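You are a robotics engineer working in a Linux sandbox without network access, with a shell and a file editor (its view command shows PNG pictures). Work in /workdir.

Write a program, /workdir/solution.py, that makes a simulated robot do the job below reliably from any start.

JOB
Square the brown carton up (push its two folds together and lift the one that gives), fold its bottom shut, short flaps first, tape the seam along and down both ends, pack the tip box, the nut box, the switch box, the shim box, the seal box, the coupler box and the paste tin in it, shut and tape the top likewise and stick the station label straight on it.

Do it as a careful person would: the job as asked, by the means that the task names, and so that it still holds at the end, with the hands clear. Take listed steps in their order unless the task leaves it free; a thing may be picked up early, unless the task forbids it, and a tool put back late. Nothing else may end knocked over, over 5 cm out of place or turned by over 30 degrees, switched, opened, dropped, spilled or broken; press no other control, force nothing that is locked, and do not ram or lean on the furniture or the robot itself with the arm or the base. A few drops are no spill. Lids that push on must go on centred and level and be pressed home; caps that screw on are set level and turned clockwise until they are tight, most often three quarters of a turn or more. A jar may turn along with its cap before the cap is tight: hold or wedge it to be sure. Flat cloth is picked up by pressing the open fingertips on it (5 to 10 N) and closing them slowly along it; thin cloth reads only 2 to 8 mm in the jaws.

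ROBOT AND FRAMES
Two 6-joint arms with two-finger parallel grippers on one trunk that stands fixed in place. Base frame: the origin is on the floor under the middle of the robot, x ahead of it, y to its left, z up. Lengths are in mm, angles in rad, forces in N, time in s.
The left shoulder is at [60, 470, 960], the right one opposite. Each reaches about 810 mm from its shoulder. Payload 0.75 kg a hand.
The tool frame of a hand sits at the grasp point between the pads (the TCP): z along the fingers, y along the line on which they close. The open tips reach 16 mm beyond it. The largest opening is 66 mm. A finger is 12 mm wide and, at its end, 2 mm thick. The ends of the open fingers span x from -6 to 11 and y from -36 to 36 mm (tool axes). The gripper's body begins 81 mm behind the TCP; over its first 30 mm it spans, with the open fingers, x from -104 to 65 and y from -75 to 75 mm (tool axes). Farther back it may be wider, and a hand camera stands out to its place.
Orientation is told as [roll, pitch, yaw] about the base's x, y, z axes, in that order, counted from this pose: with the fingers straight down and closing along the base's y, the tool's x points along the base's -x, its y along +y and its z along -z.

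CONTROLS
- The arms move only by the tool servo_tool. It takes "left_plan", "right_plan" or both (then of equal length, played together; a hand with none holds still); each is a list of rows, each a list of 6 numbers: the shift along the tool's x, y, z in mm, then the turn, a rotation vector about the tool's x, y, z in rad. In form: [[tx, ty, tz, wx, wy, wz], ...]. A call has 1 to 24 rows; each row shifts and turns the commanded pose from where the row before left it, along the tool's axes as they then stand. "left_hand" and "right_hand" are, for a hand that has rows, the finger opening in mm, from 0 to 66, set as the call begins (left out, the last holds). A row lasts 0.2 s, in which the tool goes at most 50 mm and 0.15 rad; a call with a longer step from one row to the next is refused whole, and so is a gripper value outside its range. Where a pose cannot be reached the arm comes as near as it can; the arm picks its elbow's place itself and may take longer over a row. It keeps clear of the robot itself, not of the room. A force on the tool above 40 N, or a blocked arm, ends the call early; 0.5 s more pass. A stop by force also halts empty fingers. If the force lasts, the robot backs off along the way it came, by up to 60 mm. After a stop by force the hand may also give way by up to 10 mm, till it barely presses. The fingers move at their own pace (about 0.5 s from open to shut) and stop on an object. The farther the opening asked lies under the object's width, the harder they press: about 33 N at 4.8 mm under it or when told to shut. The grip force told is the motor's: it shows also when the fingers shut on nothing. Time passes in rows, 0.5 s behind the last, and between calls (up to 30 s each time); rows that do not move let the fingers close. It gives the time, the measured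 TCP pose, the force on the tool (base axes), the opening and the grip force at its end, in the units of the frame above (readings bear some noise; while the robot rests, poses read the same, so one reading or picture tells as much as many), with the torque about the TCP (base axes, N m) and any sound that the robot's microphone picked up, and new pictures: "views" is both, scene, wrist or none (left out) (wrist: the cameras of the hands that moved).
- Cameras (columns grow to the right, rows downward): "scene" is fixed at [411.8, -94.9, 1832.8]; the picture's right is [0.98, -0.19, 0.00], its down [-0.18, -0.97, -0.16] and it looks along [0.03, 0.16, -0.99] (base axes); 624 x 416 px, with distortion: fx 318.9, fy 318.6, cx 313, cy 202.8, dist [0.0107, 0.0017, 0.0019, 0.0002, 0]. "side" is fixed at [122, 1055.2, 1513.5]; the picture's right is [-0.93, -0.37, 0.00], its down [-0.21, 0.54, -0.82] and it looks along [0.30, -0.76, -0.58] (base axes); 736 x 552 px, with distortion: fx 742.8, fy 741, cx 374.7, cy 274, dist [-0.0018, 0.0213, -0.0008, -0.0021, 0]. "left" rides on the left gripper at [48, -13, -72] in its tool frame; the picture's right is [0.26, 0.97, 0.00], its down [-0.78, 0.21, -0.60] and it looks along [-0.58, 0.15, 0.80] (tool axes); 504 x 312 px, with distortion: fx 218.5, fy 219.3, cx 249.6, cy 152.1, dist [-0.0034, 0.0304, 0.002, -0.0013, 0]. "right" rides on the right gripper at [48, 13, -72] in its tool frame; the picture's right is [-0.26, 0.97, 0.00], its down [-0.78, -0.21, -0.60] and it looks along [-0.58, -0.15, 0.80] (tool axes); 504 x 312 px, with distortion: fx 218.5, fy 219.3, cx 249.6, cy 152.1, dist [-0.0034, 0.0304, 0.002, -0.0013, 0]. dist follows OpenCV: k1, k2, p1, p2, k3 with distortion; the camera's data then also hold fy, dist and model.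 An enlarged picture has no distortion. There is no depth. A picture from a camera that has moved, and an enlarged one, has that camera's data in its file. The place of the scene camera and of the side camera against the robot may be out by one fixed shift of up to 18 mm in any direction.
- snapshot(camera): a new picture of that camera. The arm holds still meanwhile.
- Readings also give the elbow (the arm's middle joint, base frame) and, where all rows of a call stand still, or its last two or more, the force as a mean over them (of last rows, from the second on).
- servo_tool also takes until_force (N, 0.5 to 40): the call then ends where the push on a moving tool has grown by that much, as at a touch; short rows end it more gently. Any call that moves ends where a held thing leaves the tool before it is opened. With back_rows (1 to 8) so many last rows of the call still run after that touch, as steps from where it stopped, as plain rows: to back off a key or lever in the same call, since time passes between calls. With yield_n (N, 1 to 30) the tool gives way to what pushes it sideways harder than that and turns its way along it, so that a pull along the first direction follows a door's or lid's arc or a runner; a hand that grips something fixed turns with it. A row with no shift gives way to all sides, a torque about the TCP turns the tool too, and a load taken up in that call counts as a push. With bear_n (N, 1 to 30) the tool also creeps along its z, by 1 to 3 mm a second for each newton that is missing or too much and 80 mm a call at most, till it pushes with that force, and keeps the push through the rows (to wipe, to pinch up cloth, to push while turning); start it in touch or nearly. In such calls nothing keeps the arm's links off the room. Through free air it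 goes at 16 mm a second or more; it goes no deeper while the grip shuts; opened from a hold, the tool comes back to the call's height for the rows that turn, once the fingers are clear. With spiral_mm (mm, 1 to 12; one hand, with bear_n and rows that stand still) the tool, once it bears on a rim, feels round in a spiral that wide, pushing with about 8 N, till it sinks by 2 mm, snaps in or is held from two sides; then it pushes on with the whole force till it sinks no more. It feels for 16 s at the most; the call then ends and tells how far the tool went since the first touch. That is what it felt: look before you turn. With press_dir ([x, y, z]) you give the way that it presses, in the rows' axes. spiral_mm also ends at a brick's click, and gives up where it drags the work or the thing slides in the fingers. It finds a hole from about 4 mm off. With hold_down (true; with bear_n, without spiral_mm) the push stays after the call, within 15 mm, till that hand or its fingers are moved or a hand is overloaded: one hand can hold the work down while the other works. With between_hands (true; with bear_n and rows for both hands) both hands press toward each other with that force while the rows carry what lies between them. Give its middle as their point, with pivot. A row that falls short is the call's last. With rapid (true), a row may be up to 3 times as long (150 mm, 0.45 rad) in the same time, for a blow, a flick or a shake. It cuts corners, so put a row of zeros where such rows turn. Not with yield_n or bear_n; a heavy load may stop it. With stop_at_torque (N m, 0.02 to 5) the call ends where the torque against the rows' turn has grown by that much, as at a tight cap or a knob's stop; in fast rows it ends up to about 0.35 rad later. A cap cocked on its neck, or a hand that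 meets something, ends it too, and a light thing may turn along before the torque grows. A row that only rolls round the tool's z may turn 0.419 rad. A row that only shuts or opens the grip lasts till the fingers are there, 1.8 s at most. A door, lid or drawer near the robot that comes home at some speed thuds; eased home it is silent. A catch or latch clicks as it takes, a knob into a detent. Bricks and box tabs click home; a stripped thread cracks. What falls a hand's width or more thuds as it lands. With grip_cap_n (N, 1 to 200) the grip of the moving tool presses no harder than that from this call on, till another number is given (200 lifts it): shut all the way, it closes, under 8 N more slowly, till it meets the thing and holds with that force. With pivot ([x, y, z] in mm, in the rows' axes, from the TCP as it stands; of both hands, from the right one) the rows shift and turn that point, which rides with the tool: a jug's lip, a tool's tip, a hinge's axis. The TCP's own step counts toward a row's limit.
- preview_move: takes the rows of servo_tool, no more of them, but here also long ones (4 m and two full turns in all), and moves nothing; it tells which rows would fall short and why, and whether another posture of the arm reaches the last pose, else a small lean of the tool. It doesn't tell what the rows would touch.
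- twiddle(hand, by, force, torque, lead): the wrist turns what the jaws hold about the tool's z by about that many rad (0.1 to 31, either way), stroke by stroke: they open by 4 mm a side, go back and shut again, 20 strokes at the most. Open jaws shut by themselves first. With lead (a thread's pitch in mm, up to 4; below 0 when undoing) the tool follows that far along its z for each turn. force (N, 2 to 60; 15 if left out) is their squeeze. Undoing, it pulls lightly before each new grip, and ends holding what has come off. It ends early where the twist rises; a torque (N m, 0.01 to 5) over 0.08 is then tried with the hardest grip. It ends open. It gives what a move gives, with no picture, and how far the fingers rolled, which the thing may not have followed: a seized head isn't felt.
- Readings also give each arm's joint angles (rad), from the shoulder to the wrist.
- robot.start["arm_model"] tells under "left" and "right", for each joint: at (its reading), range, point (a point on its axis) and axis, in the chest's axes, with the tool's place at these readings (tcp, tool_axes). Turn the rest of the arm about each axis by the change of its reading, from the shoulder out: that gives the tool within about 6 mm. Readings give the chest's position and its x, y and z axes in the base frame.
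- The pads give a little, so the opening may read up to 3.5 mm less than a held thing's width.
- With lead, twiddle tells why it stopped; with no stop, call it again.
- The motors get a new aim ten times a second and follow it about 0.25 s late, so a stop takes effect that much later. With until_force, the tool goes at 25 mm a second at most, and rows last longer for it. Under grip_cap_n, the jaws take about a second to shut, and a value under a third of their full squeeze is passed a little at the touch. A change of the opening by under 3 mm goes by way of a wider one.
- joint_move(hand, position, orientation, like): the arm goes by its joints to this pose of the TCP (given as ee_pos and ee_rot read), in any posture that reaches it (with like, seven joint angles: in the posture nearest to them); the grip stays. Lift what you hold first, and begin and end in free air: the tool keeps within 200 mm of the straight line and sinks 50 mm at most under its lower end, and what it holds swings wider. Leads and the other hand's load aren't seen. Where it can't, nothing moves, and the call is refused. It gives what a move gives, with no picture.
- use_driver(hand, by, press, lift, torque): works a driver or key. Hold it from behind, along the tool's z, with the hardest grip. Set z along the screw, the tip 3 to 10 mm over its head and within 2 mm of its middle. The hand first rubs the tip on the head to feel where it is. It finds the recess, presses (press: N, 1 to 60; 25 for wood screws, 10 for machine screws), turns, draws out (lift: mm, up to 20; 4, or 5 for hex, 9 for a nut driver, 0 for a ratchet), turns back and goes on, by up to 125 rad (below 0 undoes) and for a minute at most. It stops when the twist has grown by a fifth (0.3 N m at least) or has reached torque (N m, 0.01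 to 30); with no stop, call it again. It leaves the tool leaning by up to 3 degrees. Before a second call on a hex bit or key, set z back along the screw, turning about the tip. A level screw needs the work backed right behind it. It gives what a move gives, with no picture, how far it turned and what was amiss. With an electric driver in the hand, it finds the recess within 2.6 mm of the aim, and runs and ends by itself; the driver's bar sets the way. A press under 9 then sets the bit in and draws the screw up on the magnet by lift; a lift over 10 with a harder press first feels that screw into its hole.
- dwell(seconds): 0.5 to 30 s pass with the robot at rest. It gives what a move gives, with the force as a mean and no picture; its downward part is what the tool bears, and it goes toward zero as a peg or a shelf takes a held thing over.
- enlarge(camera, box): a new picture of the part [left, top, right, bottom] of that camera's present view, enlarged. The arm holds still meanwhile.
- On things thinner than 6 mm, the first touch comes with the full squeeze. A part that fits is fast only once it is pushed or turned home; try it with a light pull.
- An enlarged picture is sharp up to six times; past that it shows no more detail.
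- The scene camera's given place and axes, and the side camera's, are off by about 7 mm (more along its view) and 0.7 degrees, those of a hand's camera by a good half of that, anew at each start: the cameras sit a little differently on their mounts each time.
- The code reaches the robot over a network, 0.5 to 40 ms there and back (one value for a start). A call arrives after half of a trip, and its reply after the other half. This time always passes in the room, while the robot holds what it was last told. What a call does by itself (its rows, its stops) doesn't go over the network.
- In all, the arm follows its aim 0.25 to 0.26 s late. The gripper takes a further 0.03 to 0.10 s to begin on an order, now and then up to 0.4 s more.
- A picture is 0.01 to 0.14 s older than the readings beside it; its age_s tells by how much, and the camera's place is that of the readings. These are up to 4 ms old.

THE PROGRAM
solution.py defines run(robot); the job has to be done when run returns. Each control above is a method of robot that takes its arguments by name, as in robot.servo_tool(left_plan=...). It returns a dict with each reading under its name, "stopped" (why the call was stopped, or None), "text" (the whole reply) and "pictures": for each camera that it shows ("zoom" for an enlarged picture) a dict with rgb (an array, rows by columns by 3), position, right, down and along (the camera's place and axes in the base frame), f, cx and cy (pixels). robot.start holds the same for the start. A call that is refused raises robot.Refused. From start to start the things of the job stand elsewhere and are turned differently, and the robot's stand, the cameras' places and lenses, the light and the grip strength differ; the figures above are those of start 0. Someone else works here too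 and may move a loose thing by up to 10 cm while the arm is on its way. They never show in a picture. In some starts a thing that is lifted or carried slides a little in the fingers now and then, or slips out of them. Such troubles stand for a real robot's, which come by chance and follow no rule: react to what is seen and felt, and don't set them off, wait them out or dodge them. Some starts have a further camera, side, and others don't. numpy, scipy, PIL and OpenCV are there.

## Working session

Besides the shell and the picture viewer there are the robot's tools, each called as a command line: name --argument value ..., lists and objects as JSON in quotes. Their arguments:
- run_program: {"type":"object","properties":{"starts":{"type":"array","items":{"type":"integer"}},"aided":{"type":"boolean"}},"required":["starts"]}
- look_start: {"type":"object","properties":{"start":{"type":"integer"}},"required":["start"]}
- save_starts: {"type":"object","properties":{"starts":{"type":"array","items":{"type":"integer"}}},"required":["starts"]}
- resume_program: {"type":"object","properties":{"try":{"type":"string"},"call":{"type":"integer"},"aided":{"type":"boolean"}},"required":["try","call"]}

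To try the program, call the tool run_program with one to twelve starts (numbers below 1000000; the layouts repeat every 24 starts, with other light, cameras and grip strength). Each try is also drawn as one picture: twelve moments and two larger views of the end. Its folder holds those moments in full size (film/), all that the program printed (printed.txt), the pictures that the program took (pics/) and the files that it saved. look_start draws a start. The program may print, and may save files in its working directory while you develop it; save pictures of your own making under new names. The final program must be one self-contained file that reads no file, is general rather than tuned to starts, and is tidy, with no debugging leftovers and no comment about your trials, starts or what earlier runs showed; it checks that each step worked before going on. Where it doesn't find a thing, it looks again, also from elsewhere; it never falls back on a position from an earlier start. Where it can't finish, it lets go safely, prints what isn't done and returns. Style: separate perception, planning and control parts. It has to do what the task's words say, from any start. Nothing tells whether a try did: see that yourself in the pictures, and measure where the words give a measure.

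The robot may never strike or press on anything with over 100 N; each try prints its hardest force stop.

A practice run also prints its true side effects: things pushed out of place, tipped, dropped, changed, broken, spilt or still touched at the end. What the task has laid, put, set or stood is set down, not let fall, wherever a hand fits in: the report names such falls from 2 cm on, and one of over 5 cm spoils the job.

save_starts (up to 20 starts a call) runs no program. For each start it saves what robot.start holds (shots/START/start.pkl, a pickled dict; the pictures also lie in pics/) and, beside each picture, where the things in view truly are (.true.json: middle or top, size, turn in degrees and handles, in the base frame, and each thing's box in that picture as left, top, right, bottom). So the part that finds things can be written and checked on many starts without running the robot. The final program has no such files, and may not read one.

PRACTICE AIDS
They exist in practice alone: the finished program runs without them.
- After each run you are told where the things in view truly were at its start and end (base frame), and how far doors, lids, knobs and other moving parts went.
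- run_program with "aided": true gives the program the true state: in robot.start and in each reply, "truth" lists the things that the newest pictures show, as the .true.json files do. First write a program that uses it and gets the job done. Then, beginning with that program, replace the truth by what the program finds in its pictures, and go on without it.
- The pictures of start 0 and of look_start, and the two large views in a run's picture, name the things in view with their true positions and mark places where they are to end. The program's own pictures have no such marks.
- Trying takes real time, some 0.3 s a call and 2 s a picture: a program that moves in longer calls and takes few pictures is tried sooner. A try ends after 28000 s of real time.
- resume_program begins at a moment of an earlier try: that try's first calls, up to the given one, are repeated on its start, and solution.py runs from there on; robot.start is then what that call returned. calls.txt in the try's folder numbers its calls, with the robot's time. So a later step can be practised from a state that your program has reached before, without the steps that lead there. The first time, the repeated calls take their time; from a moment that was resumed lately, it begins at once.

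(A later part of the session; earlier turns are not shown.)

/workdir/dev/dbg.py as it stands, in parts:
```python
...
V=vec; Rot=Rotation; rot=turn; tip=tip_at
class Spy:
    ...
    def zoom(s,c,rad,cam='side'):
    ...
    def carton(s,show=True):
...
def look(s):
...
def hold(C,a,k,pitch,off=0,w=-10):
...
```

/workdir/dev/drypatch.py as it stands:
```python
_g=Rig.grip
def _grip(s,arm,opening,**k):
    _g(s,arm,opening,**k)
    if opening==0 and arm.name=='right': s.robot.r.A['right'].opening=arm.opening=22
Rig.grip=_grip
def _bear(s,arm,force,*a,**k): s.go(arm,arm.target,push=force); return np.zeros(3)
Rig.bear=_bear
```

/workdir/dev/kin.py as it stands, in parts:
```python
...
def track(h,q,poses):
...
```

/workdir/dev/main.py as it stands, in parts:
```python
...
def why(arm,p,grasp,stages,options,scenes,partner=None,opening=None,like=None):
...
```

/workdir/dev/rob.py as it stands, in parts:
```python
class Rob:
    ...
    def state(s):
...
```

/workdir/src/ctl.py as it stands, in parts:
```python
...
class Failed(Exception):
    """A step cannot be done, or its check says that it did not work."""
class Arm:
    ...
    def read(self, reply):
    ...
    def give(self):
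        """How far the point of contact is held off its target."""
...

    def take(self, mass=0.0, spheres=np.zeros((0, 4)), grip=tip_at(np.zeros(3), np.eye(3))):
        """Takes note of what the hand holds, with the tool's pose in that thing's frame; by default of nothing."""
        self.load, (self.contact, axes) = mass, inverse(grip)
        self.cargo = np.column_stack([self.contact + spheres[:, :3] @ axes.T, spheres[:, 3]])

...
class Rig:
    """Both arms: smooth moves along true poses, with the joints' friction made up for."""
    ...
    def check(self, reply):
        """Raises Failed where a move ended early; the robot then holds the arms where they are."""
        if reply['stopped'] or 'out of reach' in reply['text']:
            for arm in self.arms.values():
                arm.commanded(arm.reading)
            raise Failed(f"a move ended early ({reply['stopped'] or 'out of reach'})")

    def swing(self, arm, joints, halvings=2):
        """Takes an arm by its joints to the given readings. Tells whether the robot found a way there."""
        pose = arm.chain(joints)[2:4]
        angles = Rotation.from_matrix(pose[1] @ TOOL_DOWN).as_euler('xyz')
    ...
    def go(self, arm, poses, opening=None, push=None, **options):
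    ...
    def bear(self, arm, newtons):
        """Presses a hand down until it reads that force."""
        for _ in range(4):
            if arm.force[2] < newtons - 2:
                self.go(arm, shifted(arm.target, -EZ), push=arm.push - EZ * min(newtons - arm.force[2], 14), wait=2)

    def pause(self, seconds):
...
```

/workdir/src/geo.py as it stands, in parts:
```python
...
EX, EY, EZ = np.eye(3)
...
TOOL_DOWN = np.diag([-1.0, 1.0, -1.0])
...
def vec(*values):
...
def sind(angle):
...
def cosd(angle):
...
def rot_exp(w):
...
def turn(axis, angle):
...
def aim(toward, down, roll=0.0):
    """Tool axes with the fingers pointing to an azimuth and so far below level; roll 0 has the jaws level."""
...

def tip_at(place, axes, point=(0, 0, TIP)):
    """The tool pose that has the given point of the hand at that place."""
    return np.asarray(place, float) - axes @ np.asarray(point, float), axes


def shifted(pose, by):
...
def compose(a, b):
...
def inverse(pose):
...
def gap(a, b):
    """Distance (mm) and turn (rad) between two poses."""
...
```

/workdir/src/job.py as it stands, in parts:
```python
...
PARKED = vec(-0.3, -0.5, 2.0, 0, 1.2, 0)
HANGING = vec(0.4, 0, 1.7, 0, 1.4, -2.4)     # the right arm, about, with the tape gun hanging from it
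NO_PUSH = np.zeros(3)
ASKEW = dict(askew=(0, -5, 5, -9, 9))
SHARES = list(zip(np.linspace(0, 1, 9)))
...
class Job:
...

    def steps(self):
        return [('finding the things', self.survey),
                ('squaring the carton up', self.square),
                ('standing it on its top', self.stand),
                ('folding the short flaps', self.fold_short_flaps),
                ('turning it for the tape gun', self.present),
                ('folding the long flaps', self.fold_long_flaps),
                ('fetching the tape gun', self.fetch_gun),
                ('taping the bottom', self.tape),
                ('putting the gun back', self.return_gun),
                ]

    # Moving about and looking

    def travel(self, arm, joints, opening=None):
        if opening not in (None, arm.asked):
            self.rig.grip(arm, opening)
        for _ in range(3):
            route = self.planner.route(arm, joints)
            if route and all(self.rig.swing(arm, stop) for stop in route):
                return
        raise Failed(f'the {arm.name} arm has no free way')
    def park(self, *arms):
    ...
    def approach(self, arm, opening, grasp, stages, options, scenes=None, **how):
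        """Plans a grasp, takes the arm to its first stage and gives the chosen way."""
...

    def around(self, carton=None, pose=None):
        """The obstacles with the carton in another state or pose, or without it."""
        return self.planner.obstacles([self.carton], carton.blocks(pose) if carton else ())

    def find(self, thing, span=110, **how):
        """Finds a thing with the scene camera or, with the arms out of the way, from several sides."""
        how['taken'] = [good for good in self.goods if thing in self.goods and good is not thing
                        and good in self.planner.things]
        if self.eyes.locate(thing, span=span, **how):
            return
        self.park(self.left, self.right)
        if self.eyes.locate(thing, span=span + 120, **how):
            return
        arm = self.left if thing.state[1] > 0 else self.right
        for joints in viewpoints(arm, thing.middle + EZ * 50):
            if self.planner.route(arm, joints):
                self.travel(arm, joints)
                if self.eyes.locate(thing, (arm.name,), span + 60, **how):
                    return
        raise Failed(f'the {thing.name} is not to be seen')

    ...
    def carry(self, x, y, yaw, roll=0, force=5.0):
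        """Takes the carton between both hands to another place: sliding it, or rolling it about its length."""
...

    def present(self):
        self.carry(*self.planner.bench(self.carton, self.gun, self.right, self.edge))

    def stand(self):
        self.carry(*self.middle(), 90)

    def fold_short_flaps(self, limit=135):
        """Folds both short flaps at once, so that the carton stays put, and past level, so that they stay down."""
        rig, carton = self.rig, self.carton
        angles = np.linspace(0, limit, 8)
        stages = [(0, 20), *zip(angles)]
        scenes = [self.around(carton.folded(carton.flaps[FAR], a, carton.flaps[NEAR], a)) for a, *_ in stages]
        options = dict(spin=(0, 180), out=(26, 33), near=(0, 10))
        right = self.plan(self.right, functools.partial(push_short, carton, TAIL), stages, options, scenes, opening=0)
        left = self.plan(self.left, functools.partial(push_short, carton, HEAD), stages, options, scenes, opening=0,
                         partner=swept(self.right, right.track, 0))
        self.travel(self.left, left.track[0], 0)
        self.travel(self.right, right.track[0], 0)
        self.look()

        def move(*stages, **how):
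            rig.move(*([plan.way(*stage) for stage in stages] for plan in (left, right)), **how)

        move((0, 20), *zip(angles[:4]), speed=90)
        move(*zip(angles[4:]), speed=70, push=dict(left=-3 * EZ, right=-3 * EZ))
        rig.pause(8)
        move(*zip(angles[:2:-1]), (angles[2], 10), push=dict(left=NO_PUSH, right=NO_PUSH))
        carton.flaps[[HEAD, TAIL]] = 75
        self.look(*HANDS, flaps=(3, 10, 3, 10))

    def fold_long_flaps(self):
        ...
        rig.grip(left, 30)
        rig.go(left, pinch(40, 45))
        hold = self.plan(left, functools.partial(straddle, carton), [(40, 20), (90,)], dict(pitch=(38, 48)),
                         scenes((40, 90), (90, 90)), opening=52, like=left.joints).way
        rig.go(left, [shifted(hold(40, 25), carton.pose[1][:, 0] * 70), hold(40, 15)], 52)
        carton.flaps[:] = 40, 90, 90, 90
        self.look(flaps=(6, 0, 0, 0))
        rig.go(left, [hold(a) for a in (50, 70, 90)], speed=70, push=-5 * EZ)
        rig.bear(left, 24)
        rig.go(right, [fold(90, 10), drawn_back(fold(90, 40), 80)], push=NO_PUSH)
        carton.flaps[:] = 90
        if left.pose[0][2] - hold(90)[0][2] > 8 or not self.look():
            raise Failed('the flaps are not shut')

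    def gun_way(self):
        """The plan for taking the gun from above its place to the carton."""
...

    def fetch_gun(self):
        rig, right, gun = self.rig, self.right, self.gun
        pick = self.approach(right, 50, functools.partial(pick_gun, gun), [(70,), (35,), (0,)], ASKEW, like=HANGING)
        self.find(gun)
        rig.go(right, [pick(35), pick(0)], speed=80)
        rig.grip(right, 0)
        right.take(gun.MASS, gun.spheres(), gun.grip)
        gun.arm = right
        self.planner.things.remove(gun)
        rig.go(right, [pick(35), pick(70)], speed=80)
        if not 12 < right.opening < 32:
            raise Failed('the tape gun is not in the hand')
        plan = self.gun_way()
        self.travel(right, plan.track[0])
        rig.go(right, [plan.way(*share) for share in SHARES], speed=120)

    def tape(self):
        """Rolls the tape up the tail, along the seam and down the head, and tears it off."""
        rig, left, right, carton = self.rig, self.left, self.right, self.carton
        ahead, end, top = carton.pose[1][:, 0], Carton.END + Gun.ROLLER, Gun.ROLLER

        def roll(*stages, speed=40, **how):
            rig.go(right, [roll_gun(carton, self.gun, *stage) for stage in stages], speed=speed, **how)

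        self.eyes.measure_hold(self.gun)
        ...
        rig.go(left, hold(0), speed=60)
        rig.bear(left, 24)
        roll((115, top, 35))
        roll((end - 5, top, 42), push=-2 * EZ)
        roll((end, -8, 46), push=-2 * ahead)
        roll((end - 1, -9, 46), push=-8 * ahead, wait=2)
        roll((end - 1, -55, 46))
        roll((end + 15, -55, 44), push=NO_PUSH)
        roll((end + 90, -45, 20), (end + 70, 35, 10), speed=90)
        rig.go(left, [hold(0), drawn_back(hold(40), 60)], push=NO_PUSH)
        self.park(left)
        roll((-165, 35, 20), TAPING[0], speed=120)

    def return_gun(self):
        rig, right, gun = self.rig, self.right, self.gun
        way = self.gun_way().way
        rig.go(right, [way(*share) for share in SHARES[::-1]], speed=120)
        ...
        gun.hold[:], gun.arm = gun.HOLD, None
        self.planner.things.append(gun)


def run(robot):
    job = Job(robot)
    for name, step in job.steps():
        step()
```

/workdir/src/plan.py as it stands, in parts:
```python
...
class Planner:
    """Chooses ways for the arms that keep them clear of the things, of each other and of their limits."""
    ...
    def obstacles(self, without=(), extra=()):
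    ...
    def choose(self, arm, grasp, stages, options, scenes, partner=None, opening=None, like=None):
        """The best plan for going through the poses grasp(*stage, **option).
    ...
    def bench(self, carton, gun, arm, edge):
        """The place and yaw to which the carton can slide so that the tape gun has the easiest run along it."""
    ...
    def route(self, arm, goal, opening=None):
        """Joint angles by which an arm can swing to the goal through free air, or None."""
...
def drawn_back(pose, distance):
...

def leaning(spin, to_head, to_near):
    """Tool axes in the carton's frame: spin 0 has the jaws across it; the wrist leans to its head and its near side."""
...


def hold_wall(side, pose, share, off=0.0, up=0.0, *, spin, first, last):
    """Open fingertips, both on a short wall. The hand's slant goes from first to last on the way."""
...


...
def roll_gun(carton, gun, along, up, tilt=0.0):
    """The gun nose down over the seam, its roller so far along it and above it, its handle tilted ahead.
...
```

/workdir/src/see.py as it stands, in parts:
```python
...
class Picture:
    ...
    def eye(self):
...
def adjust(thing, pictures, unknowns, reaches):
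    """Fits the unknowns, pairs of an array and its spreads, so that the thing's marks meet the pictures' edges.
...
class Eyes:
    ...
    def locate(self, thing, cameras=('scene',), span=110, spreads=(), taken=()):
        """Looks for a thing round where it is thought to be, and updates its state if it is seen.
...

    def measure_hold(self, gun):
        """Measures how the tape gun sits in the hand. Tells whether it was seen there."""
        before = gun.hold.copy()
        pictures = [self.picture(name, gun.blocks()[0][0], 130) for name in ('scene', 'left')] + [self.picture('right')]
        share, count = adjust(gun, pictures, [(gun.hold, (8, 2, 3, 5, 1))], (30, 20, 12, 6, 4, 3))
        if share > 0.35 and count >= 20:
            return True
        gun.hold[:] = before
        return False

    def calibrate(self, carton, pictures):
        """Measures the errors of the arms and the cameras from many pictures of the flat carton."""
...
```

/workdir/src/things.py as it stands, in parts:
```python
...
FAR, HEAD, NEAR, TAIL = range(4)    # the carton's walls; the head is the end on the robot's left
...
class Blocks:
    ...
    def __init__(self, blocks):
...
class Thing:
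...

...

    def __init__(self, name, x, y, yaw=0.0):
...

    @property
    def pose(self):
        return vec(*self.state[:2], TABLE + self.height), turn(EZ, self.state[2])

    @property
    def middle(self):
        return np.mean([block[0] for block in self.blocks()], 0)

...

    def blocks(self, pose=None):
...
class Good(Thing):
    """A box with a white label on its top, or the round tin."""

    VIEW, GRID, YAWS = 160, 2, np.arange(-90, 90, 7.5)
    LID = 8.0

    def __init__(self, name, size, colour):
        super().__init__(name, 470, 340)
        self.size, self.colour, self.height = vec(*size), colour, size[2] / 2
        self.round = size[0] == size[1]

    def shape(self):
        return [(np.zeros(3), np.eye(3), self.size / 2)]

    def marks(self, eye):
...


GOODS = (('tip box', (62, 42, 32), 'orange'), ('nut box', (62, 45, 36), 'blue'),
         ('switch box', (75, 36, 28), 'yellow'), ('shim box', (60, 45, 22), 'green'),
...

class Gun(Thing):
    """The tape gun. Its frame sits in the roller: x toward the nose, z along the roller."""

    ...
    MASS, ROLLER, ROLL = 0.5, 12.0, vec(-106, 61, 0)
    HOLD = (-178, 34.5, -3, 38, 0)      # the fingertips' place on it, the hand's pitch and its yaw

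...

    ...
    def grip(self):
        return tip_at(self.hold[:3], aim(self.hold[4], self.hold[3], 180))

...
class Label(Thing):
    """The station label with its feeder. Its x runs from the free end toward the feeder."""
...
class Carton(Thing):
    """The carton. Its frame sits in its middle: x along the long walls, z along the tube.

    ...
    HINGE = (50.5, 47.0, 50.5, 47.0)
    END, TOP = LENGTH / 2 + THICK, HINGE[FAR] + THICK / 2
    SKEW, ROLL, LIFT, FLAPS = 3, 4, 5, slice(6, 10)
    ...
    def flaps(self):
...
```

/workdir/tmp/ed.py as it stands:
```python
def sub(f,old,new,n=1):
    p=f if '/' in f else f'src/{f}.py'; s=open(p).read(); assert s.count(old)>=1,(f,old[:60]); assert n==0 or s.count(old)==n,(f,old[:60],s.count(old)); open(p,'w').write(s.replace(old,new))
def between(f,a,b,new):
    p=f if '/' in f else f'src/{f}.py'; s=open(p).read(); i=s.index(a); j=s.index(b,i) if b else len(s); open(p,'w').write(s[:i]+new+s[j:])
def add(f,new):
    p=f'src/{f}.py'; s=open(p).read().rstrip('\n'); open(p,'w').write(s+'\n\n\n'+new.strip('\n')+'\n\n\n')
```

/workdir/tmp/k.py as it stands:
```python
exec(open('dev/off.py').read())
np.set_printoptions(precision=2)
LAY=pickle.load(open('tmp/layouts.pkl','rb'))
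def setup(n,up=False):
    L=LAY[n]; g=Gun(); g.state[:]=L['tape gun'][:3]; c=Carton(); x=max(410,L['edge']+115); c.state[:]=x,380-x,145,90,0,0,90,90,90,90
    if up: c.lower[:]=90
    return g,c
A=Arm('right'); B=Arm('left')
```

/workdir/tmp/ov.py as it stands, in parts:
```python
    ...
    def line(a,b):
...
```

```bash
cd /workdir && python3 - <<'E'
exec(open('tmp/ed.py').read())
# control
sub('ctl','''            if arm.force[2] < newtons - 2:
                self.go(arm, shifted(arm.target, -EZ), push=arm.push - EZ * min(newtons - arm.force[2], 14), wait=2)
''','''            if arm.force[2] < newtons:
                self.go(arm, shifted(arm.target, -EZ), push=arm.push - EZ * min(newtons + 2 - arm.force[2], 12), wait=2)
''')
sub('ctl','''        """Presses a hand down until it reads that force."""
        for _ in range(4):''','''        """Presses a hand down until it reads at least that force."""
        for _ in range(5):''')
sub('ctl','''            raise Failed(f"a move ended early ({reply['stopped'] or 'out of reach'})")
''','''            raise Failed(f"a move ended early ({reply['stopped'] or 'out of reach'})")
        for arm in self.arms.values():
            if arm.lost:
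                raise Failed(f'the {arm.name} hand has lost what it held')
''')
sub('ctl','''    def take(self, mass''','''    @property
    def lost(self):
        """Whether the jaws have shut although they ought to hold something solid."""
        return self.load > 0 and self.opening < 12

    def take(self, mass''')
sub('job','rig.bear(left, 24)','rig.bear(left, 20)',2)
# things
sub('things','''    def __init__(self, name, size, colour):
        super().__init__(name, 470, 340)
        self.size, self.colour, self.height = vec(*size), colour, size[2] / 2
        self.round = size[0] == size[1]

    def shape(self):
        return [(np.zeros(3), np.eye(3), self.size / 2)]
''','''    def __init__(self, name, size, colour, slot):
        super().__init__(name, 470, 340)
        self.size, self.colour, self.height = vec(*size), colour, size[2] / 2
        self.round = size[0] == size[1]
        self.slot = Slot(*slot)

    @property
    def grip(self):
        return tip_at(EZ * max(self.height - self.DEPTH, 7 - self.height), leaning(180, self.slot.lean, 0))

    def shape(self):
        return [(np.zeros(3), np.eye(3), self.size / 2)]

    def spheres(self):
        x, y, _ = self.size / 2 - self.height
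        return np.array([(i * x, j * y, 0, self.height + 1) for i in (-1, 1) for j in (-1, 1)])
''')
sub('things','    LID = 8.0\n','    LID, MASS, DEPTH = 8.0, 0.1, 18.0     # DEPTH: how far the fingertips reach down its sides\n')
between('things',"GOODS = (","class Gun",'''# Where a good is packed: its place along the carton, the hand's lean toward the head, and its tilt toward the far side.
# The hand's body fills the carton's width, so only a tilt takes the fingers off the middle line.
Slot = namedtuple('Slot', 'along lean tilt')

GOODS = (('tip box', (62, 42, 32), 'orange', (76, -15, 26)),
         ('nut box', (62, 45, 36), 'blue', (76, -15, -9)),
         ('seal box', (55, 45, 30), 'white', (-73, 30, 26)),
         ('paste tin', (52, 52, 34), 'dark', (-73, 30, -12)),
         ('switch box', (75, 36, 28), 'yellow', (0, 12, 28)),
         ('coupler box', (70, 40, 30), 'red', (0, 12, -28)),
         ('shim box', (60, 45, 22), 'green', (0, 12, 0)))


''')
between('plan','def leaning(','def hold_wall','')
sub('geo','def tip_at(','''def leaning(spin, to_x, to_y):
    """Tool axes with the fingers down and the wrist leaning toward x and y; spin 0 has the jaws closing along y."""
    return rot_exp(np.radians([-to_y, to_x, 0])) @ turn(EZ, spin) @ TOOL_DOWN


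def tip_at(''')
add('plan','''def pick_good(good, up, *, spin):
    """Jaws across a good on the table."""
    return compose((good.pose[0] + EZ * up, turn(EZ, good.state[2] + spin)), good.grip)


def stow_good(carton, good, up, out=0.0, *, shift):
    """A held good with its lowest edge so far above the carton's floor, and the hand's body between the long flaps."""
    along, _, tilt = good.slot
    axes = turn(EX, tilt)
    body = axes @ drawn_back(good.grip, 88)[0]
    spot = vec(along, np.sign(tilt) * (out + shift) - body[1], np.abs(axes[2]) @ good.size / 2 - Carton.FLOOR + up)
    return compose(compose(carton.pose, (spot, axes)), good.grip)
''')
sub('things',"END, TOP = LENGTH / 2 + THICK, HINGE[FAR] + THICK / 2","END, TOP, FLOOR = LENGTH / 2 + THICK, HINGE[FAR] + THICK / 2, HINGE[HEAD] - THICK / 2")
between('see','    def measure_hold','    def calibrate','''    def measure_hold(self, gun):
        """Measures, from the other hand, how the tape gun sits in the jaws. Tells whether it was seen there."""
        before, picture = gun.hold.copy(), self.picture('left', gun.blocks()[0][0], 130)
        picture.spheres = []
        share, count = adjust(gun, [picture], [(gun.hold, (8, 0, 4, 5))], (30, 20, 12, 6, 4, 3))
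        if share > 0.3 and count >= 15:
            return True
        gun.hold[:] = before
        return False

''')
sub('things',"HOLD = (-178, 34.5, -3, 38, 0)      # the fingertips' place on it, the hand's pitch and its yaw","HOLD = (-178, 34.5, -3, 38)     # the fingertips' place on it and the hand's pitch")
sub('things',"aim(self.hold[4], self.hold[3], 180)","aim(0, self.hold[3], 180)")
E
cat > tmp/p.py <<'E'
exec(open('tmp/k.py').read())
exec(open('dev/main.py').read())
for n in (1,0):
  L=LAY[n]; c=Carton(); c.state[:]=max(400,L['edge']+100),35,92,90,0,0,0,0,0,0; c.lower[:]=90
  P=Planner([B,A]); A.joints=B.joints=PARKED; A.opening=0; G=[Good(*e) for e in GOODS]
  for g in G: g.state[:]=L[g.name][:3]
  P.things=[c,*G]
  for g in G:
    P.things.remove(g); B.take(); B.opening=g.size[1]+14
    a=(functools.partial(pick_good,g),[(70,),(0,)],dict(spin=range(0,360,30) if g.round else (0,180)),P.obstacles()); p=P.choose(B,*a); print(g.name,'%.2f'%p.score,p.way.keywords,why(B,p,*a))
    B.take(.1,g.spheres(),g.grip); B.opening=g.size[1]
    a=(functools.partial(stow_good,c,g),[(210,),(120,),(60,),(12,)],dict(shift=(0,)),P.obstacles()); p=P.choose(B,*a)
    if p.way:
        pose=compose(inverse(c.pose),compose(p.way(0),inverse(g.grip))); s=np.sign(g.slot.tilt); e=pose[0]+pose[1]@(g.size/2*V(0,-s,-1))
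    print('   %.2f'%p.score,p.way and (why(B,p,*a),p.track[-1],'y',round(e[1]+s*g.size[1]/2)))
E
python3 tmp/p.py
```

```text
tip box 0.99 {'spin': 0} slack 0.76 q3@4/5 step 0.08 room (25, 1, 'sph28@[213. 291. 850.]')
   -inf None
nut box 0.99 {'spin': 0} slack 0.49 q3@4/5 step 0.13 room (24, 1, 'sph34@[210. 480. 854.]')
   0.60 ("slack 0.32 q3@1/11 step 0.08 room (5, 3, 'sph48@[383. 134. 885.]')", array([ 0.91,  0.81,  1.23, -0.29,  1.24, -0.49]), 'y', -19)
seal box 0.94 {'spin': 180} slack 0.68 q2@4/5 step 0.14 room (31, 1, 'sph19@[503. 343. 792.]')
   0.72 ("slack 0.21 q3@0/11 step 0.08 room (7, 2, 'sph34@[467.  -7. 895.]')", array([ 0.81,  0.97,  1.05,  0.76,  1.1 , -0.96]), 'y', 47)
paste tin 0.86 {'spin': 90} slack 0.40 q2@4/5 step 0.05 room (21, 1, 'sph13@[519. 405. 783.]')
   0.66 ("slack 0.41 q2@10/11 step 0.07 room (6, 2, 'sph28@[334. -12. 919.]')", array([ 0.9 ,  0.81,  1.33,  0.33,  0.49, -0.95]), 'y', -23)
switch box 0.98 {'spin': 0} slack 0.54 q6@4/5 step 0.07 room (36, 1, 'sph13@[420. 351. 783.]')
   0.72 ("slack 0.17 q3@0/11 step 0.09 room (10, 3, 'sph56@[450.  82. 963.]')", array([ 0.78,  0.94,  1.06,  0.51,  1.35, -0.87]), 'y', 55)
coupler box 0.98 {'spin': 0} slack 0.63 q2@4/5 step 0.06 room (24, 1, 'sph14@[427. 421. 788.]')
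   0.98 ("slack 0.49 q2@10/11 step 0.06 room (11, 2, 'sph28@[339.  27. 894.]')", array([ 0.94,  0.73,  1.48, -0.54,  0.54, -0.24]), 'y', -56)
shim box 0.98 {'spin': 0} slack 0.81 q2@4/5 step 0.07 room (33, 1, 'sph13@[428. 432. 780.]')
   0.83 ("slack 0.42 q2@10/11 step 0.07 room (8, 2, 'sph35@[334.  69. 916.]')", array([ 0.86,  0.8 ,  1.3 ,  0.17,  0.89, -0.78]), 'y', 0)
tip box 0.98 {'spin': 0} slack 0.86 q3@4/5 step 0.08 room (19, 1, 'sph13@[417. 347. 789.]')
   -inf None
nut box 0.99 {'spin': 0} slack 0.82 q3@4/5 step 0.08 room (39, 1, 'sph13@[421. 444. 793.]')
   0.54 ("slack 0.12 q3@0/11 step 0.10 room (5, 3, 'sph48@[413. 134. 885.]')", array([ 0.87,  0.88,  1.1 , -0.29,  1.29, -0.55]), 'y', -19)
seal box 0.98 {'spin': 0} slack 0.41 q2@4/5 step 0.05 room (26, 1, 'sph48@[539. 403. 811.]')
   -inf None
paste tin 0.82 {'spin': 120} slack 0.28 q2@4/5 step 0.04 room (36, 1, 'sph15@[666. 295. 783.]')
   0.66 ("slack 0.35 q2@10/11 step 0.07 room (6, 2, 'sph28@[364. -12. 919.]')", array([ 0.85,  0.87,  1.2 ,  0.34,  0.56, -0.98]), 'y', -23)
switch box 0.98 {'spin': 0} slack 0.62 q2@4/5 step 0.06 room (36, 1, 'sph13@[486. 320. 783.]')
   -inf None
coupler box 0.98 {'spin': 0} slack 0.43 q2@4/5 step 0.05 room (22, 1, 'sph12@[515. 413. 788.]')
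   0.98 ("slack 0.44 q2@10/11 step 0.07 room (11, 2, 'sph28@[369.  27. 894.]')", array([ 0.89,  0.78,  1.37, -0.47,  0.56, -0.35]), 'y', -56)
shim box 0.98 {'spin': 0} slack 0.61 q2@4/5 step 0.06 room (33, 1, 'sph13@[520. 418. 780.]')
   0.83 ("slack 0.26 q3@1/11 step 0.08 room (8, 2, 'sph28@[365.  27. 925.]')", array([ 0.81,  0.86,  1.16,  0.17,  0.96, -0.81]), 'y', 0)
```

```bash
cd /workdir && python3 - <<'E'
exec(open('tmp/ed.py').read())
sub('things',"(0, 12, 28)","(0, 12, 27)"); sub('things',"(0, 12, -28)","(0, 12, -27)")
sub('tmp/p.py',"max(400,L['edge']+100),35,92","max(360,L['edge']+85),70,92")
sub('tmp/p.py',"(210,)","(203,)")
sub('tmp/p.py',"for n in (1,0)","for n in (8,4)")
E
python3 tmp/p.py
```

```text
tip box 0.94 {'spin': 180} slack 0.71 q3@4/5 step 0.09 room (14, 1, 'sph12@[335. 305. 785.]')
   0.59 ("slack 0.20 q5@0/11 step 0.06 room (5, 3, 'sph48@[348. 170. 883.]')", array([ 0.83,  0.8 ,  1.32,  0.15,  1.52, -0.82]), 'y', 52)
nut box 0.99 {'spin': 0} slack 0.50 q3@4/5 step 0.15 room (23, 1, 'sph12@[323. 427. 789.]')
   0.60 ("slack 0.57 q2@10/11 step 0.06 room (5, 3, 'sph48@[343. 169. 885.]')", array([ 0.93,  0.66,  1.54, -0.31,  1.1 , -0.42]), 'y', -19)
seal box 0.68 {'spin': 180} slack 0.74 q2@4/5 step 0.14 room (7, 1, 'sph13@[391. 296. 779.]')
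   0.73 ("slack 0.42 q2@10/11 step 0.05 room (7, 2, 'sph34@[427.  28. 895.]')", array([ 0.82,  0.8 ,  1.4 ,  0.84,  0.97, -1.1 ]), 'y', 47)
paste tin 0.94 {'spin': 30} slack 0.29 q2@4/5 step 0.05 room (35, 0, 'self')
   0.66 ("slack 0.55 q2@10/11 step 0.06 room (6, 2, 'sph28@[294.  23. 919.]')", array([ 0.92,  0.67,  1.62,  0.43,  0.35, -1.04]), 'y', -23)
switch box 0.98 {'spin': 0} slack 0.71 q6@4/5 step 0.07 room (36, 1, 'sph13@[400. 309. 783.]')
   0.98 ("slack 0.46 q2@10/11 step 0.05 room (11, 2, 'sph34@[422.  66. 893.]')", array([ 0.79,  0.76,  1.42,  0.53,  1.18, -0.95]), 'y', 53)
coupler box 0.99 {'spin': 0} slack 0.75 q2@4/5 step 0.07 room (17, 1, 'sph13@[389. 417. 785.]')
   0.99 ("slack 0.62 q2@10/11 step 0.07 room (11, 2, 'sph28@[298.  62. 896.]')", array([ 0.96,  0.6 ,  1.74, -0.65,  0.44, -0.08]), 'y', -54)
shim box 0.98 {'spin': 0} slack 0.83 q3@4/5 step 0.08 room (33, 1, 'sph13@[399. 430. 780.]')
   0.83 ("slack 0.57 q2@10/11 step 0.06 room (8, 2, 'sph28@[295.  62. 925.]')", array([ 0.87,  0.65,  1.59,  0.19,  0.74, -0.79]), 'y', 0)
tip box 0.99 {'spin': 0} slack 0.80 q2@4/5 step 0.07 room (20, 1, 'sph12@[431. 338. 785.]')
   0.25 ("slack 0.03 q5@0/11 step 0.08 room (5, 3, 'sph48@[405. 170. 883.]')", array([ 0.75,  0.94,  1.04,  0.12,  1.67, -0.86]), 'y', 52)
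nut box 0.99 {'spin': 0} slack 0.81 q2@4/5 step 0.07 room (25, 1, 'sph14@[439. 387. 789.]')
   0.60 ("slack 0.46 q2@10/11 step 0.06 room (5, 3, 'sph48@[400. 169. 885.]')", array([ 0.84,  0.76,  1.34, -0.31,  1.17, -0.53]), 'y', -19)
seal box 0.94 {'spin': 180} slack 0.45 q2@4/5 step 0.05 room (25, 1, 'sph17@[509. 305. 792.]')
   0.73 ("slack 0.29 q2@10/11 step 0.06 room (7, 2, 'sph34@[484.  28. 895.]')", array([ 0.74,  0.93,  1.14,  0.77,  1.11, -1.04]), 'y', 47)
paste tin 0.79 {'spin': 150} slack 0.31 q2@4/5 step 0.05 room (36, 1, 'sph13@[608. 198. 783.]')
   0.66 ("slack 0.46 q2@10/11 step 0.06 room (6, 2, 'sph28@[351.  23. 919.]')", array([ 0.83,  0.76,  1.42,  0.43,  0.47, -1.1 ]), 'y', -23)
switch box 0.98 {'spin': 0} slack 0.62 q2@4/5 step 0.06 room (22, 1, 'sph45@[465. 234. 893.]')
   0.98 ("slack 0.32 q3@0/11 step 0.06 room (11, 2, 'sph34@[479.  66. 893.]')", array([ 0.72,  0.89,  1.16,  0.49,  1.33, -0.94]), 'y', 53)
coupler box 0.98 {'spin': 0} slack 0.36 q2@4/5 step 0.05 room (28, 1, 'sph14@[521. 383. 788.]')
   0.98 ("slack 0.54 q2@10/11 step 0.06 room (11, 2, 'sph28@[355.  62. 896.]')", array([ 0.86,  0.68,  1.56, -0.49,  0.48, -0.33]), 'y', -54)
shim box 0.98 {'spin': 0} slack 0.62 q2@4/5 step 0.06 room (33, 1, 'sph13@[517. 412. 780.]')
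   0.83 ("slack 0.47 q2@10/11 step 0.06 room (8, 2, 'sph35@[351. 104. 916.]')", array([ 0.79,  0.75,  1.38,  0.19,  0.86, -0.86]), 'y', 0)
```

```bash
cd /workdir && python3 - <<'E'
exec(open('tmp/ed.py').read())
sub('things',"(76, -15, 26)","(76, -15, -26)"); sub('things',"(76, -15, -9)","(76, -15, 9)")
between('job','    def steps','    # Moving about','''    def steps(self):
        def closing(end):
            return [(f'folding the short {end} flaps', self.fold_short_flaps),
                    ('turning the carton to the tape gun', self.present),
                    (f'folding the long {end} flaps', self.fold_long_flaps),
                    ('fetching the tape gun', self.fetch_gun),
                    (f'taping the {end}', self.tape),
                    ('putting the tape gun back', self.return_gun)]

        return [('finding the things', self.survey),
                ('squaring the carton up', self.square),
                ('standing it on its top', self.stand),
                *closing('bottom'),
                ('sliding the carton back', self.slide_back),
                ('turning it over', self.turn_over),
                *((f'packing the {good.name}', functools.partial(self.pack, good)) for good in self.goods),
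                *closing('top'),
                ('sticking the label on', self.stick_label),
                ('pressing the label down', self.press_label)]

''')
sub('job','''    def around(self''','''    def reach_for(self, thing, arm, *plan, cameras=('scene',), **how):
        """Approaches a thing, and anew if it has been moved meanwhile. Gives the chosen way."""
        for _ in range(4):
            before, way = thing.pose, self.approach(arm, *plan, **how)
            joints = arm.goal
            self.find(thing, cameras=cameras)
            distance, angle = gap(before, thing.pose)
            if distance < 15 and angle < 0.15 and arm.goal is joints:
                return way
        raise Failed(f'the {thing.name} cannot be kept in sight')

    def around(self''')
sub('job','def find(self, thing, span=110, **how):',"def find(self, thing, span=110, cameras=('scene',), **how):")
sub('job','''        if self.eyes.locate(thing, span=span, **how):
            return
        self.park(self.left, self.right)
''','''        if any(self.eyes.locate(thing, (camera,), span, **how) for camera in cameras):
            return
        self.park(*(arm for arm in (self.left, self.right) if not arm.busy))
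''')
sub('job','''            if self.planner.route(arm, joints):
''','''            if not arm.busy and self.planner.route(arm, joints):
''')
sub('ctl','''    @property
    def lost(''','''    @property
    def busy(self):
        return self.load > 0 or self.push.any()

    @property
    def lost(''')
between('job','    def middle','    def fold_short','''    def present(self):
        self.carry(*self.planner.bench(self.carton, self.gun, self.right, self.edge),
                   force=10 if self.carton.lower.min() > 45 else 5)

    def stand(self):
        self.carry(max(400, self.edge + 100), 35, 92, 90)

    def slide_back(self):
        self.carry(max(375, self.edge + 100), 20, 92)

    def turn_over(self):
        self.carry(max(365, self.edge + 88), 65, 92, 180)

''')
between('job','    def fetch_gun','    def tape','''    def lift_gun(self):
        rig, right, gun = self.rig, self.right, self.gun
        pick = self.reach_for(gun, right, 50, functools.partial(pick_gun, gun), [(70,), (35,), (0,)], ASKEW,
                              like=HANGING)
        rig.go(right, [pick(35), pick(0)], speed=80)
        rig.grip(right, 0)
        right.take(gun.MASS, gun.spheres(), gun.grip)
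        gun.arm = right
        self.planner.things.remove(gun)
        rig.go(right, [pick(35), pick(70)], speed=80)

    def fetch_gun(self):
        self.lift_gun()
        plan = self.gun_way()
        self.travel(self.right, plan.track[0])
        self.rig.go(self.right, [plan.way(*share) for share in SHARES], speed=120)

''')
between('job','        def roll(*stages','        roll((end + 90','''        felt = np.zeros(3)

        def roll(*stages, speed=40, **how):
            rig.go(right, [shifted(roll_gun(carton, self.gun, *stage), felt) for stage in stages], speed=speed, **how)

        def feel():
            felt[2] = np.clip(felt[2] + right.give[2], -14, 14)

        self.eyes.measure_hold(self.gun)
        roll((-end, -55))
        roll((-end + 1, -55), push=8 * ahead, wait=2)
        roll((-end + 1, -8, 4))
        roll((-end, top + 8, 10), push=NO_PUSH)
        roll((-113, top + 8, 12), (-113, top, 12))
        roll((-113, top - 1, 12), push=-8 * EZ, wait=2)
        feel()
        roll((-113, top - 1, 12), wait=2)
        roll((10, top))
        feel()
        rig.go(left, [left.target, drawn_back(left.target, 60)], push=NO_PUSH)
        hold = self.approach(left, 52, functools.partial(hold_far, carton), [(35,), (0,)],
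                             dict(toward=(115, 100, 130), pitch=(50, 40)))
        rig.go(left, hold(0), speed=60)
        rig.bear(left, 20)
        roll((70, top, 22))
        feel()
        roll((115, top, 35))
        roll((end - 5, top, 42), push=-2 * EZ)
        roll((end, -8, 46), push=-2 * ahead)
        roll((end - 1, -9, 46), push=-8 * ahead, wait=2)
        roll((end - 1, -55, 46))
        roll((end + 15, -55, 44), push=NO_PUSH)
''')
sub('job','''        self.planner.things.append(gun)

''','''        self.planner.things.append(gun)

    def pack(self, good):
        rig, left, carton = self.rig, self.left, self.carton
        self.park(self.right)
        pick = self.reach_for(good, left, min(good.size[1] + 18, 66), functools.partial(pick_good, good), [(70,), (0,)],
                              dict(spin=range(0, 360, 30 if good.round else 180)), cameras=('left', 'scene'))
        rig.go(left, [pick(45), pick(0)], speed=80)
        rig.grip(left, 0)
        left.take(good.MASS, good.spheres(), good.grip)
        self.planner.things.remove(good)
        rig.go(left, pick(70))
        self.look()
        stow = self.approach(left, None, functools.partial(stow_good, carton, good), [(210,), (120,), (60,), (12,)],
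                             dict(shift=(-2,)))
        rig.go(left, [stow(200), stow(15)], speed=110)
        rig.go(left, stow(-1), speed=30)
        left.take()
        rig.go(left, stow(0, abs(good.slot.tilt) / 4), good.size[1] + 8 + abs(good.slot.tilt) / 3, wait=2)
        rig.go(left, [stow(35, abs(good.slot.tilt) / 4), stow(210)])

    def stick_label(self):
        rig, right, label, carton = self.rig, self.right, self.label, self.carton
        self.look()
        lay = self.plan(right, functools.partial(lay_label, carton), [(30, 130), (0, 12), (-40, 20)],
                        dict(spin=(180, 0), side=(1, -1), roll=(90, -90)), opening=20)
        pinch = self.reach_for(label, right, 36, functools.partial(pinch_label, label), [(-35, 50), (-15, -3), (14, -3), (-6, 110)],
                               dict(roll=(lay.way.keywords['roll'],), pitch=(35, 45, 55)))
        rig.go(right, [pinch(-15, -3), pinch(14, -3)], speed=60)
        rig.grip(right, 0)
        rig.go(right, pinch(-6, 2), speed=25)
        rig.go(right, pinch(-6, 110), speed=75)
        right.take(0, np.array([(0, 0, 75, 55)]))
        self.travel(right, lay.track[0])
        rig.go(right, lay.way(30, 90))
        rig.go(right, [lay.way(100 - 100 * cosd(a), 100 * sind(a)) for a in (45, 35, 25, 15, 5)], speed=40)
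        right.take()
        rig.grip(right, 20)
        rig.go(right, [lay.way(-40, 15), lay.way(-40, 80)], speed=50)

    def press_label(self):
        pass

''')
add('plan','''def pinch_label(label, ahead, up, *, roll, pitch):
    """Jaws, one above the other, so far over the label's free end."""
    return compose(label.pose, tip_at((ahead - Label.HALF[0], 0, up), aim(0, pitch, roll)))


def lay_label(carton, ahead, up, *, spin, side, roll):
    """Jaws that hold the label's end over its place beside the seam."""
    spot = turn(EZ, spin) @ vec(ahead + 14 - Label.HALF[0], 44 * side, Carton.TOP + up)
    return compose(carton.pose, tip_at(spot, aim(spin, 35, roll)))
''')
open('dev/drypatch.py','w').write('''_g=Rig.grip
def _grip(s,arm,opening,**k):
    _g(s,arm,opening,**k)
    if opening==0: s.robot.r.A[arm.name].opening=arm.opening=12
Rig.grip=_grip
Rig.bear=lambda *a:None
''')
E
./mk && time ./dry 13 v | cut -c1-230 | tail -50
```

```text
plan left 0.50 ('stow_good', {'shift': -2}, array([ 0.9,  0.4,  1.4,  0.2,  0.9, -0.8])) 0.0s slack 0.54 q2@10/11 step 0.07 room (4, 2, 'sph28@[297.  18. 919.]')
STEP 15 packing the switch box
plan left 0.98 ('pick_good', {'spin': 0}, array([ 0.6,  0.3,  2. , -0.2,  1. ,  2.3])) 0.0s slack 0.73 q2@4/5 step 0.07 room (17, 1, 'sph13@[415. 291. 783.]')
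plan left 0.90 ('stow_good', {'shift': -2}, array([ 0.8,  0.5,  1.1,  0.5,  1.6, -0.7])) 0.0s slack 0.44 q2@10/11 step 0.06 room (9, 2, 'sph34@[429.  61. 893.]')
STEP 16 packing the coupler box
plan left 0.98 ('pick_good', {'spin': 0}, array([ 0.3,  0.4,  1.8, -0.2,  1. ,  1.9])) 0.0s slack 0.67 q2@4/5 step 0.06 room (17, 1, 'sph15@[418. 399. 785.]')
plan left 0.91 ('stow_good', {'shift': -2}, array([ 1. ,  0.3,  1.5, -0.3,  0.9, -0.5])) 0.0s slack 0.61 q2@10/11 step 0.07 room (9, 2, 'sph28@[301.  57. 896.]')
STEP 17 packing the shim box
plan left 0.98 ('pick_good', {'spin': 0}, array([ 0.3,  0.2,  2.1, -0.2,  0.9,  2.1])) 0.0s slack 0.81 q2@4/5 step 0.07 room (19, 1, 'sph15@[338. 393. 780.]')
plan left 0.82 ('stow_good', {'shift': -2}, array([ 0.9,  0.4,  1.3,  0.1,  1.3, -0.7])) 0.0s slack 0.56 q2@10/11 step 0.07 room (8, 2, 'sph28@[300.  57. 925.]')
STEP 18 folding the short top flaps
plan right 0.55 ('push_short', {'spin': 0, 'out': 26, 'near': 0}, array([ 0.5,  0.4,  2. ,  1.6,  0.9, -2.3])) 0.2s slack 0.55 q2@9/10 step 0.20 room (4, 8, 'sph13@[378. -25. 827.]')
plan left 0.51 ('push_short', {'spin': 180, 'out': 26, 'near': 0}, array([ 0.2,  0.2,  2.3,  1.5,  1.1, -2.5])) 0.2s slack 0.59 q6@0/10 step 0.20 room (4, 8, 'sph13@[352. 155. 827.]')
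STEP 19 turning the carton to the tape gun
carry [375 -50 145] {'force': 10}
plan left 0.15 ('touch_wall', {'spin': 180, 'out': 35, 'first': -20, 'last': 0}, array([ 0.3,  0.4,  2. ,  0.8,  1.1, -1.7])) 1.8s slack 0.71 q2@3/20 step 0.15 room (5, 9, 'sph48@[182.  70. 853.]')
plan right 0.94 ('touch_wall', {'spin': 0, 'out': 45, 'first': 0, 'last': 20}, array([ 0.6,  0.5,  1.9,  1.3,  0.7, -2. ])) 0.0s slack 0.25 q2@19/20 step 0.10 room (13, 8, 'sph14@[ 481. -150.  832.]')
STEP 20 folding the long top flaps
plan left 0.51 ('pinch_far', {'pitch': 25}, array([ 1.2,  0.2,  2.4,  0.9, -0.7, -0.5])) 0.1s slack 0.51 q2@14/15 step 0.20 room (4, 3, 'sph28@[196.   3. 827.]')
plan right 0.98 ('wedge_shorts', {'pitch': 72}, array([ 0.9,  0.3,  1.6,  0. ,  1. , -0. ])) 0.0s slack 0.67 q2@7/8 step 0.05 room (96, 0, 'self')
plan right 0.98 ('push_near', {'toward': -70}, array([ 0.6,  0.1,  2.5, -1.1, -0.8,  0.5])) 0.0s slack 0.61 q3@0/8 step 0.10 room (16, 2, 'sph13@[ 373. -105.  867.]')
plan left 0.99 ('straddle', {'pitch': 38}, array([ 1.2,  0.3,  1.9,  1.7, -0.4, -1.3])) 0.0s slack 0.73 q2@4/5 step 0.10 room (15, 1, 'sph13@[275. -25. 866.]')
STEP 21 fetching the tape gun
plan right 0.82 ('pick_gun', {'askew': 0}, array([ 0.7,  0.2,  2.5, -2.2,  0.6, -0.4])) 0.0s slack 0.53 q3@3/6 step 0.11 room (8, 2, 'sph44@[ 237. -309.  765.]')
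plan right 0.98 ('carry_gun', {'height': 1215, 'swerve': 0}, array([ 0.5, -0.2,  1.9,  0. ,  1.4, -2.3])) 0.0s slack 0.77 q5@0/26 step 0.09 room (15, 7, 'sph51@[ 454. -203.  802.]')
STEP 22 taping the top
plan left 0.98 ('hold_far', {'toward': 115, 'pitch': 50}, array([ 0.7,  0.6,  1.4,  0.8,  0.9, -1.4])) 0.0s slack 0.57 q2@3/4 step 0.04 room (19, 1, 'sph13@[371.  39. 871.]')
STEP 23 putting the tape gun back
plan right 0.99 ('carry_gun', {'height': 1215, 'swerve': 0}, array([ 0.5, -0.2,  1.9,  0. ,  1.4, -2.3])) 0.0s slack 0.77 q5@0/26 step 0.09 room (15, 7, 'sph51@[ 454. -203.  802.]')
plan right 0.98 ('pick_gun', {'askew': 0}, array([ 0.7,  0.2,  2.5, -2.2,  0.6, -0.4])) 0.0s slack 0.53 q3@3/4 step 0.13 room (24, 1, 'sph55@[ 494. -272.  794.]')
STEP 24 sticking the label on
plan right 0.79 ('lay_label', {'spin': 0, 'side': 1, 'roll': 90}, array([ 0.6,  0.7,  1.1,  0.9,  1.8, -0.4])) 0.1s slack 0.31 q2@8/9 step 0.08 room (8, 1, 'sph12@[ 424. -126.  860.]')
plan right -1.06 ('pinch_label', {'roll': 90, 'pitch': 45}, array([ 0.2, -0.5,  3. ,  1. , -0.2,  0.7])) 0.0s slack 0.15 q3@2/12 step 1.05 room (2, 0, 'sph52@[ 158. -445. 1018.]')
Traceback (most recent call last):
  File "solution.py", line 1860, in run
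    log('STEP',i,name); job.attempt(step) if hasattr(job,'attempt') and RETRY else step()
                                                                                   ~~~~^^
  File "solution.py", line 1640, in stick_label
    pinch = self.reach_for(label, right, 36, functools.partial(pinch_label, label), [(-35, 50), (-15, -3), (14, -3), (-6, 110)],
  File "solution.py", line 1297, in reach_for
    before, way = thing.pose, self.approach(arm, *plan, **how)
                              ~~~~~~~~~~~~~^^^^^^^^^^^^^^^^^^^
  File "solution.py", line 1290, in approach
    plan = self.plan(arm, grasp, stages, options, scenes, opening=opening, **how)
  File "solution.py", line 1285, in plan
    raise Failed(f'the {arm.name} hand has no room to work')
sol.Failed: the right hand has no room to work

FAIL 24 sticking the label on Failed('the right hand has no room to work') line ['stick_label:1640', 'reach_for:1297', 'approach:1290'] call 383
real	0m24.165s
user	0m24.252s
sys	0m0.099s
```

```bash
cd /workdir && sed -i 's/cut -c1-600/cut -c1-700/' dryall && sed -i "s/print(a\[1\]\[0\]+a\[2\],end=' ') if a\[0\]=='plan' else None/(float(a[2])<0.4 and print(ST[0],a[1][0]+a[2],a[3] and a[3][0],end='; ')) if a[0]=='plan' else ST.__setitem__(0,a[1]) if a[0]=='STEP' else None/; s/^f=Fake();/ST=[0]; f=Fake();/" dry && ./mk last=24 && time ./dryall
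```

```text
  def f(**a): s.n+=1; return s.take(getattr(s.r,k)(**a))
  def f(**a): s.n+=1; return s.take(getattr(s.r,k)(**a))
  def f(**a): s.n+=1; return s.take(getattr(s.r,k)(**a))
  def f(**a): s.n+=1; return s.take(getattr(s.r,k)(**a))
  def f(**a): s.n+=1; return s.take(getattr(s.r,k)(**a))
  def f(**a): s.n+=1; return s.take(getattr(s.r,k)(**a))
  if route and all(self.rig.swing(arm, stop) for stop in route):
  if route and all(self.rig.swing(arm, stop) for stop in route):
  if route and all(self.rig.swing(arm, stop) for stop in route):
  if route and all(self.rig.swing(arm, stop) for stop in route):
  if route and all(self.rig.swing(arm, stop) for stop in route):
  if route and all(self.rig.swing(arm, stop) for stop in route):
0: 1 l0.34 stop_fold; OK t=712 real=16
solution.py:1273: UserWarning: Gimbal lock detected. Setting third angle to zero since it is not possible to uniquely determine all angles.
solution.py:1273: UserWarning: Gimbal lock detected. Setting third angle to zero since it is not possible to uniquely determine all angles.
solution.py:1273: UserWarning: Gimbal lock detected. Setting third angle to zero since it is not possible to uniquely determine all angles.
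solution.py:1273: UserWarning: Gimbal lock detected. Setting third angle to zero since it is not possible to uniquely determine all angles.
solution.py:1273: UserWarning: Gimbal lock detected. Setting third angle to zero since it is not possible to uniquely determine all angles.
solution.py:1273: UserWarning: Gimbal lock detected. Setting third angle to zero since it is not possible to uniquely determine all angles.
solution.py:1682: UserWarning: Gimbal lock detected. Setting third angle to zero since it is not possible to uniquely determine all angles.
solution.py:1682: UserWarning: Gimbal lock detected. Setting third angle to zero since it is not possible to uniquely determine all angles.
solution.py:1682: UserWarning: Gimbal lock detected. Setting third angle to zero since it is not possible to uniquely determine all angles.
solution.py:1682: UserWarning: Gimbal lock detected. Setting third angle to zero since it is not possible to uniquely determine all angles.
solution.py:1682: UserWarning: Gimbal lock detected. Setting third angle to zero since it is not possible to uniquely determine all angles.
solution.py:1682: UserWarning: Gimbal lock detected. Setting third angle to zero since it is not possible to uniquely determine all angles.
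1: 1 r-0.20 fork_fold; 1 r-0.20 fork_fold; 1 r-0.45 fork_fold; 19 l0.15 touch_wall; OK t=720 real=20
2: 1 r-0.42 fork_fold; 1 r-0.42 fork_fold; 1 r-0.73 fork_fold; 1 r0.29 fork_fold; 19 l0.15 touch_wall; OK t=721 real=20
3: 1 l0.37 stop_fold; OK t=715 real=16
4: OK t=709 real=23
5: 1 r-0.62 fork_fold; 1 r-0.62 fork_fold; 1 r-0.97 fork_fold; 1 r-1.44 fork_fold; 1 l0.20 stop_fold; 1 r0.30 fork_fold; 1 r-0.56 fork_fold; 1 r-0.40 fork_fold; 1 r-1.01 fork_fold; 19 l0.15 touch_wall; OK t=724 real=22
6: 1 l0.29 stop_fold; 19 l0.15 touch_wall; OK t=717 real=18
7: 19 l0.15 touch_wall; OK t=708 real=14
8: 19 l0.15 touch_wall; OK t=715 real=16
9: 19 l0.15 touch_wall; OK t=716 real=17
10: 1 l0.13 stop_fold; 1 l0.13 stop_fold; 13 l-0.19 pick_good; 19 l0.15 touch_wall; OK t=728 real=16
11: 19 r0.36 touch_wall; OK t=710 real=16
13: 19 l0.15 touch_wall; OK t=717 real=20
real	2m8.322s
user	3m56.495s
sys	0m1.004s
```

```bash
cd /workdir && cat > dev/h2.py <<'E'
def after(name,job,spy):
    if 'gun back' in name or 'shim' in name or 'label' in name:
        for cam in ('scene','side'):
            try: cv2.imwrite(f'v{spy.n+0:03d}_{cam}.jpg',spy.zoom(job.carton.pose[0]+EZ*40,170,cam)['pictures']['zoom']['rgb'][...,::-1])
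            except Exception: pass
E
./mk last=24 h2.py
```

```text
(no output)
```

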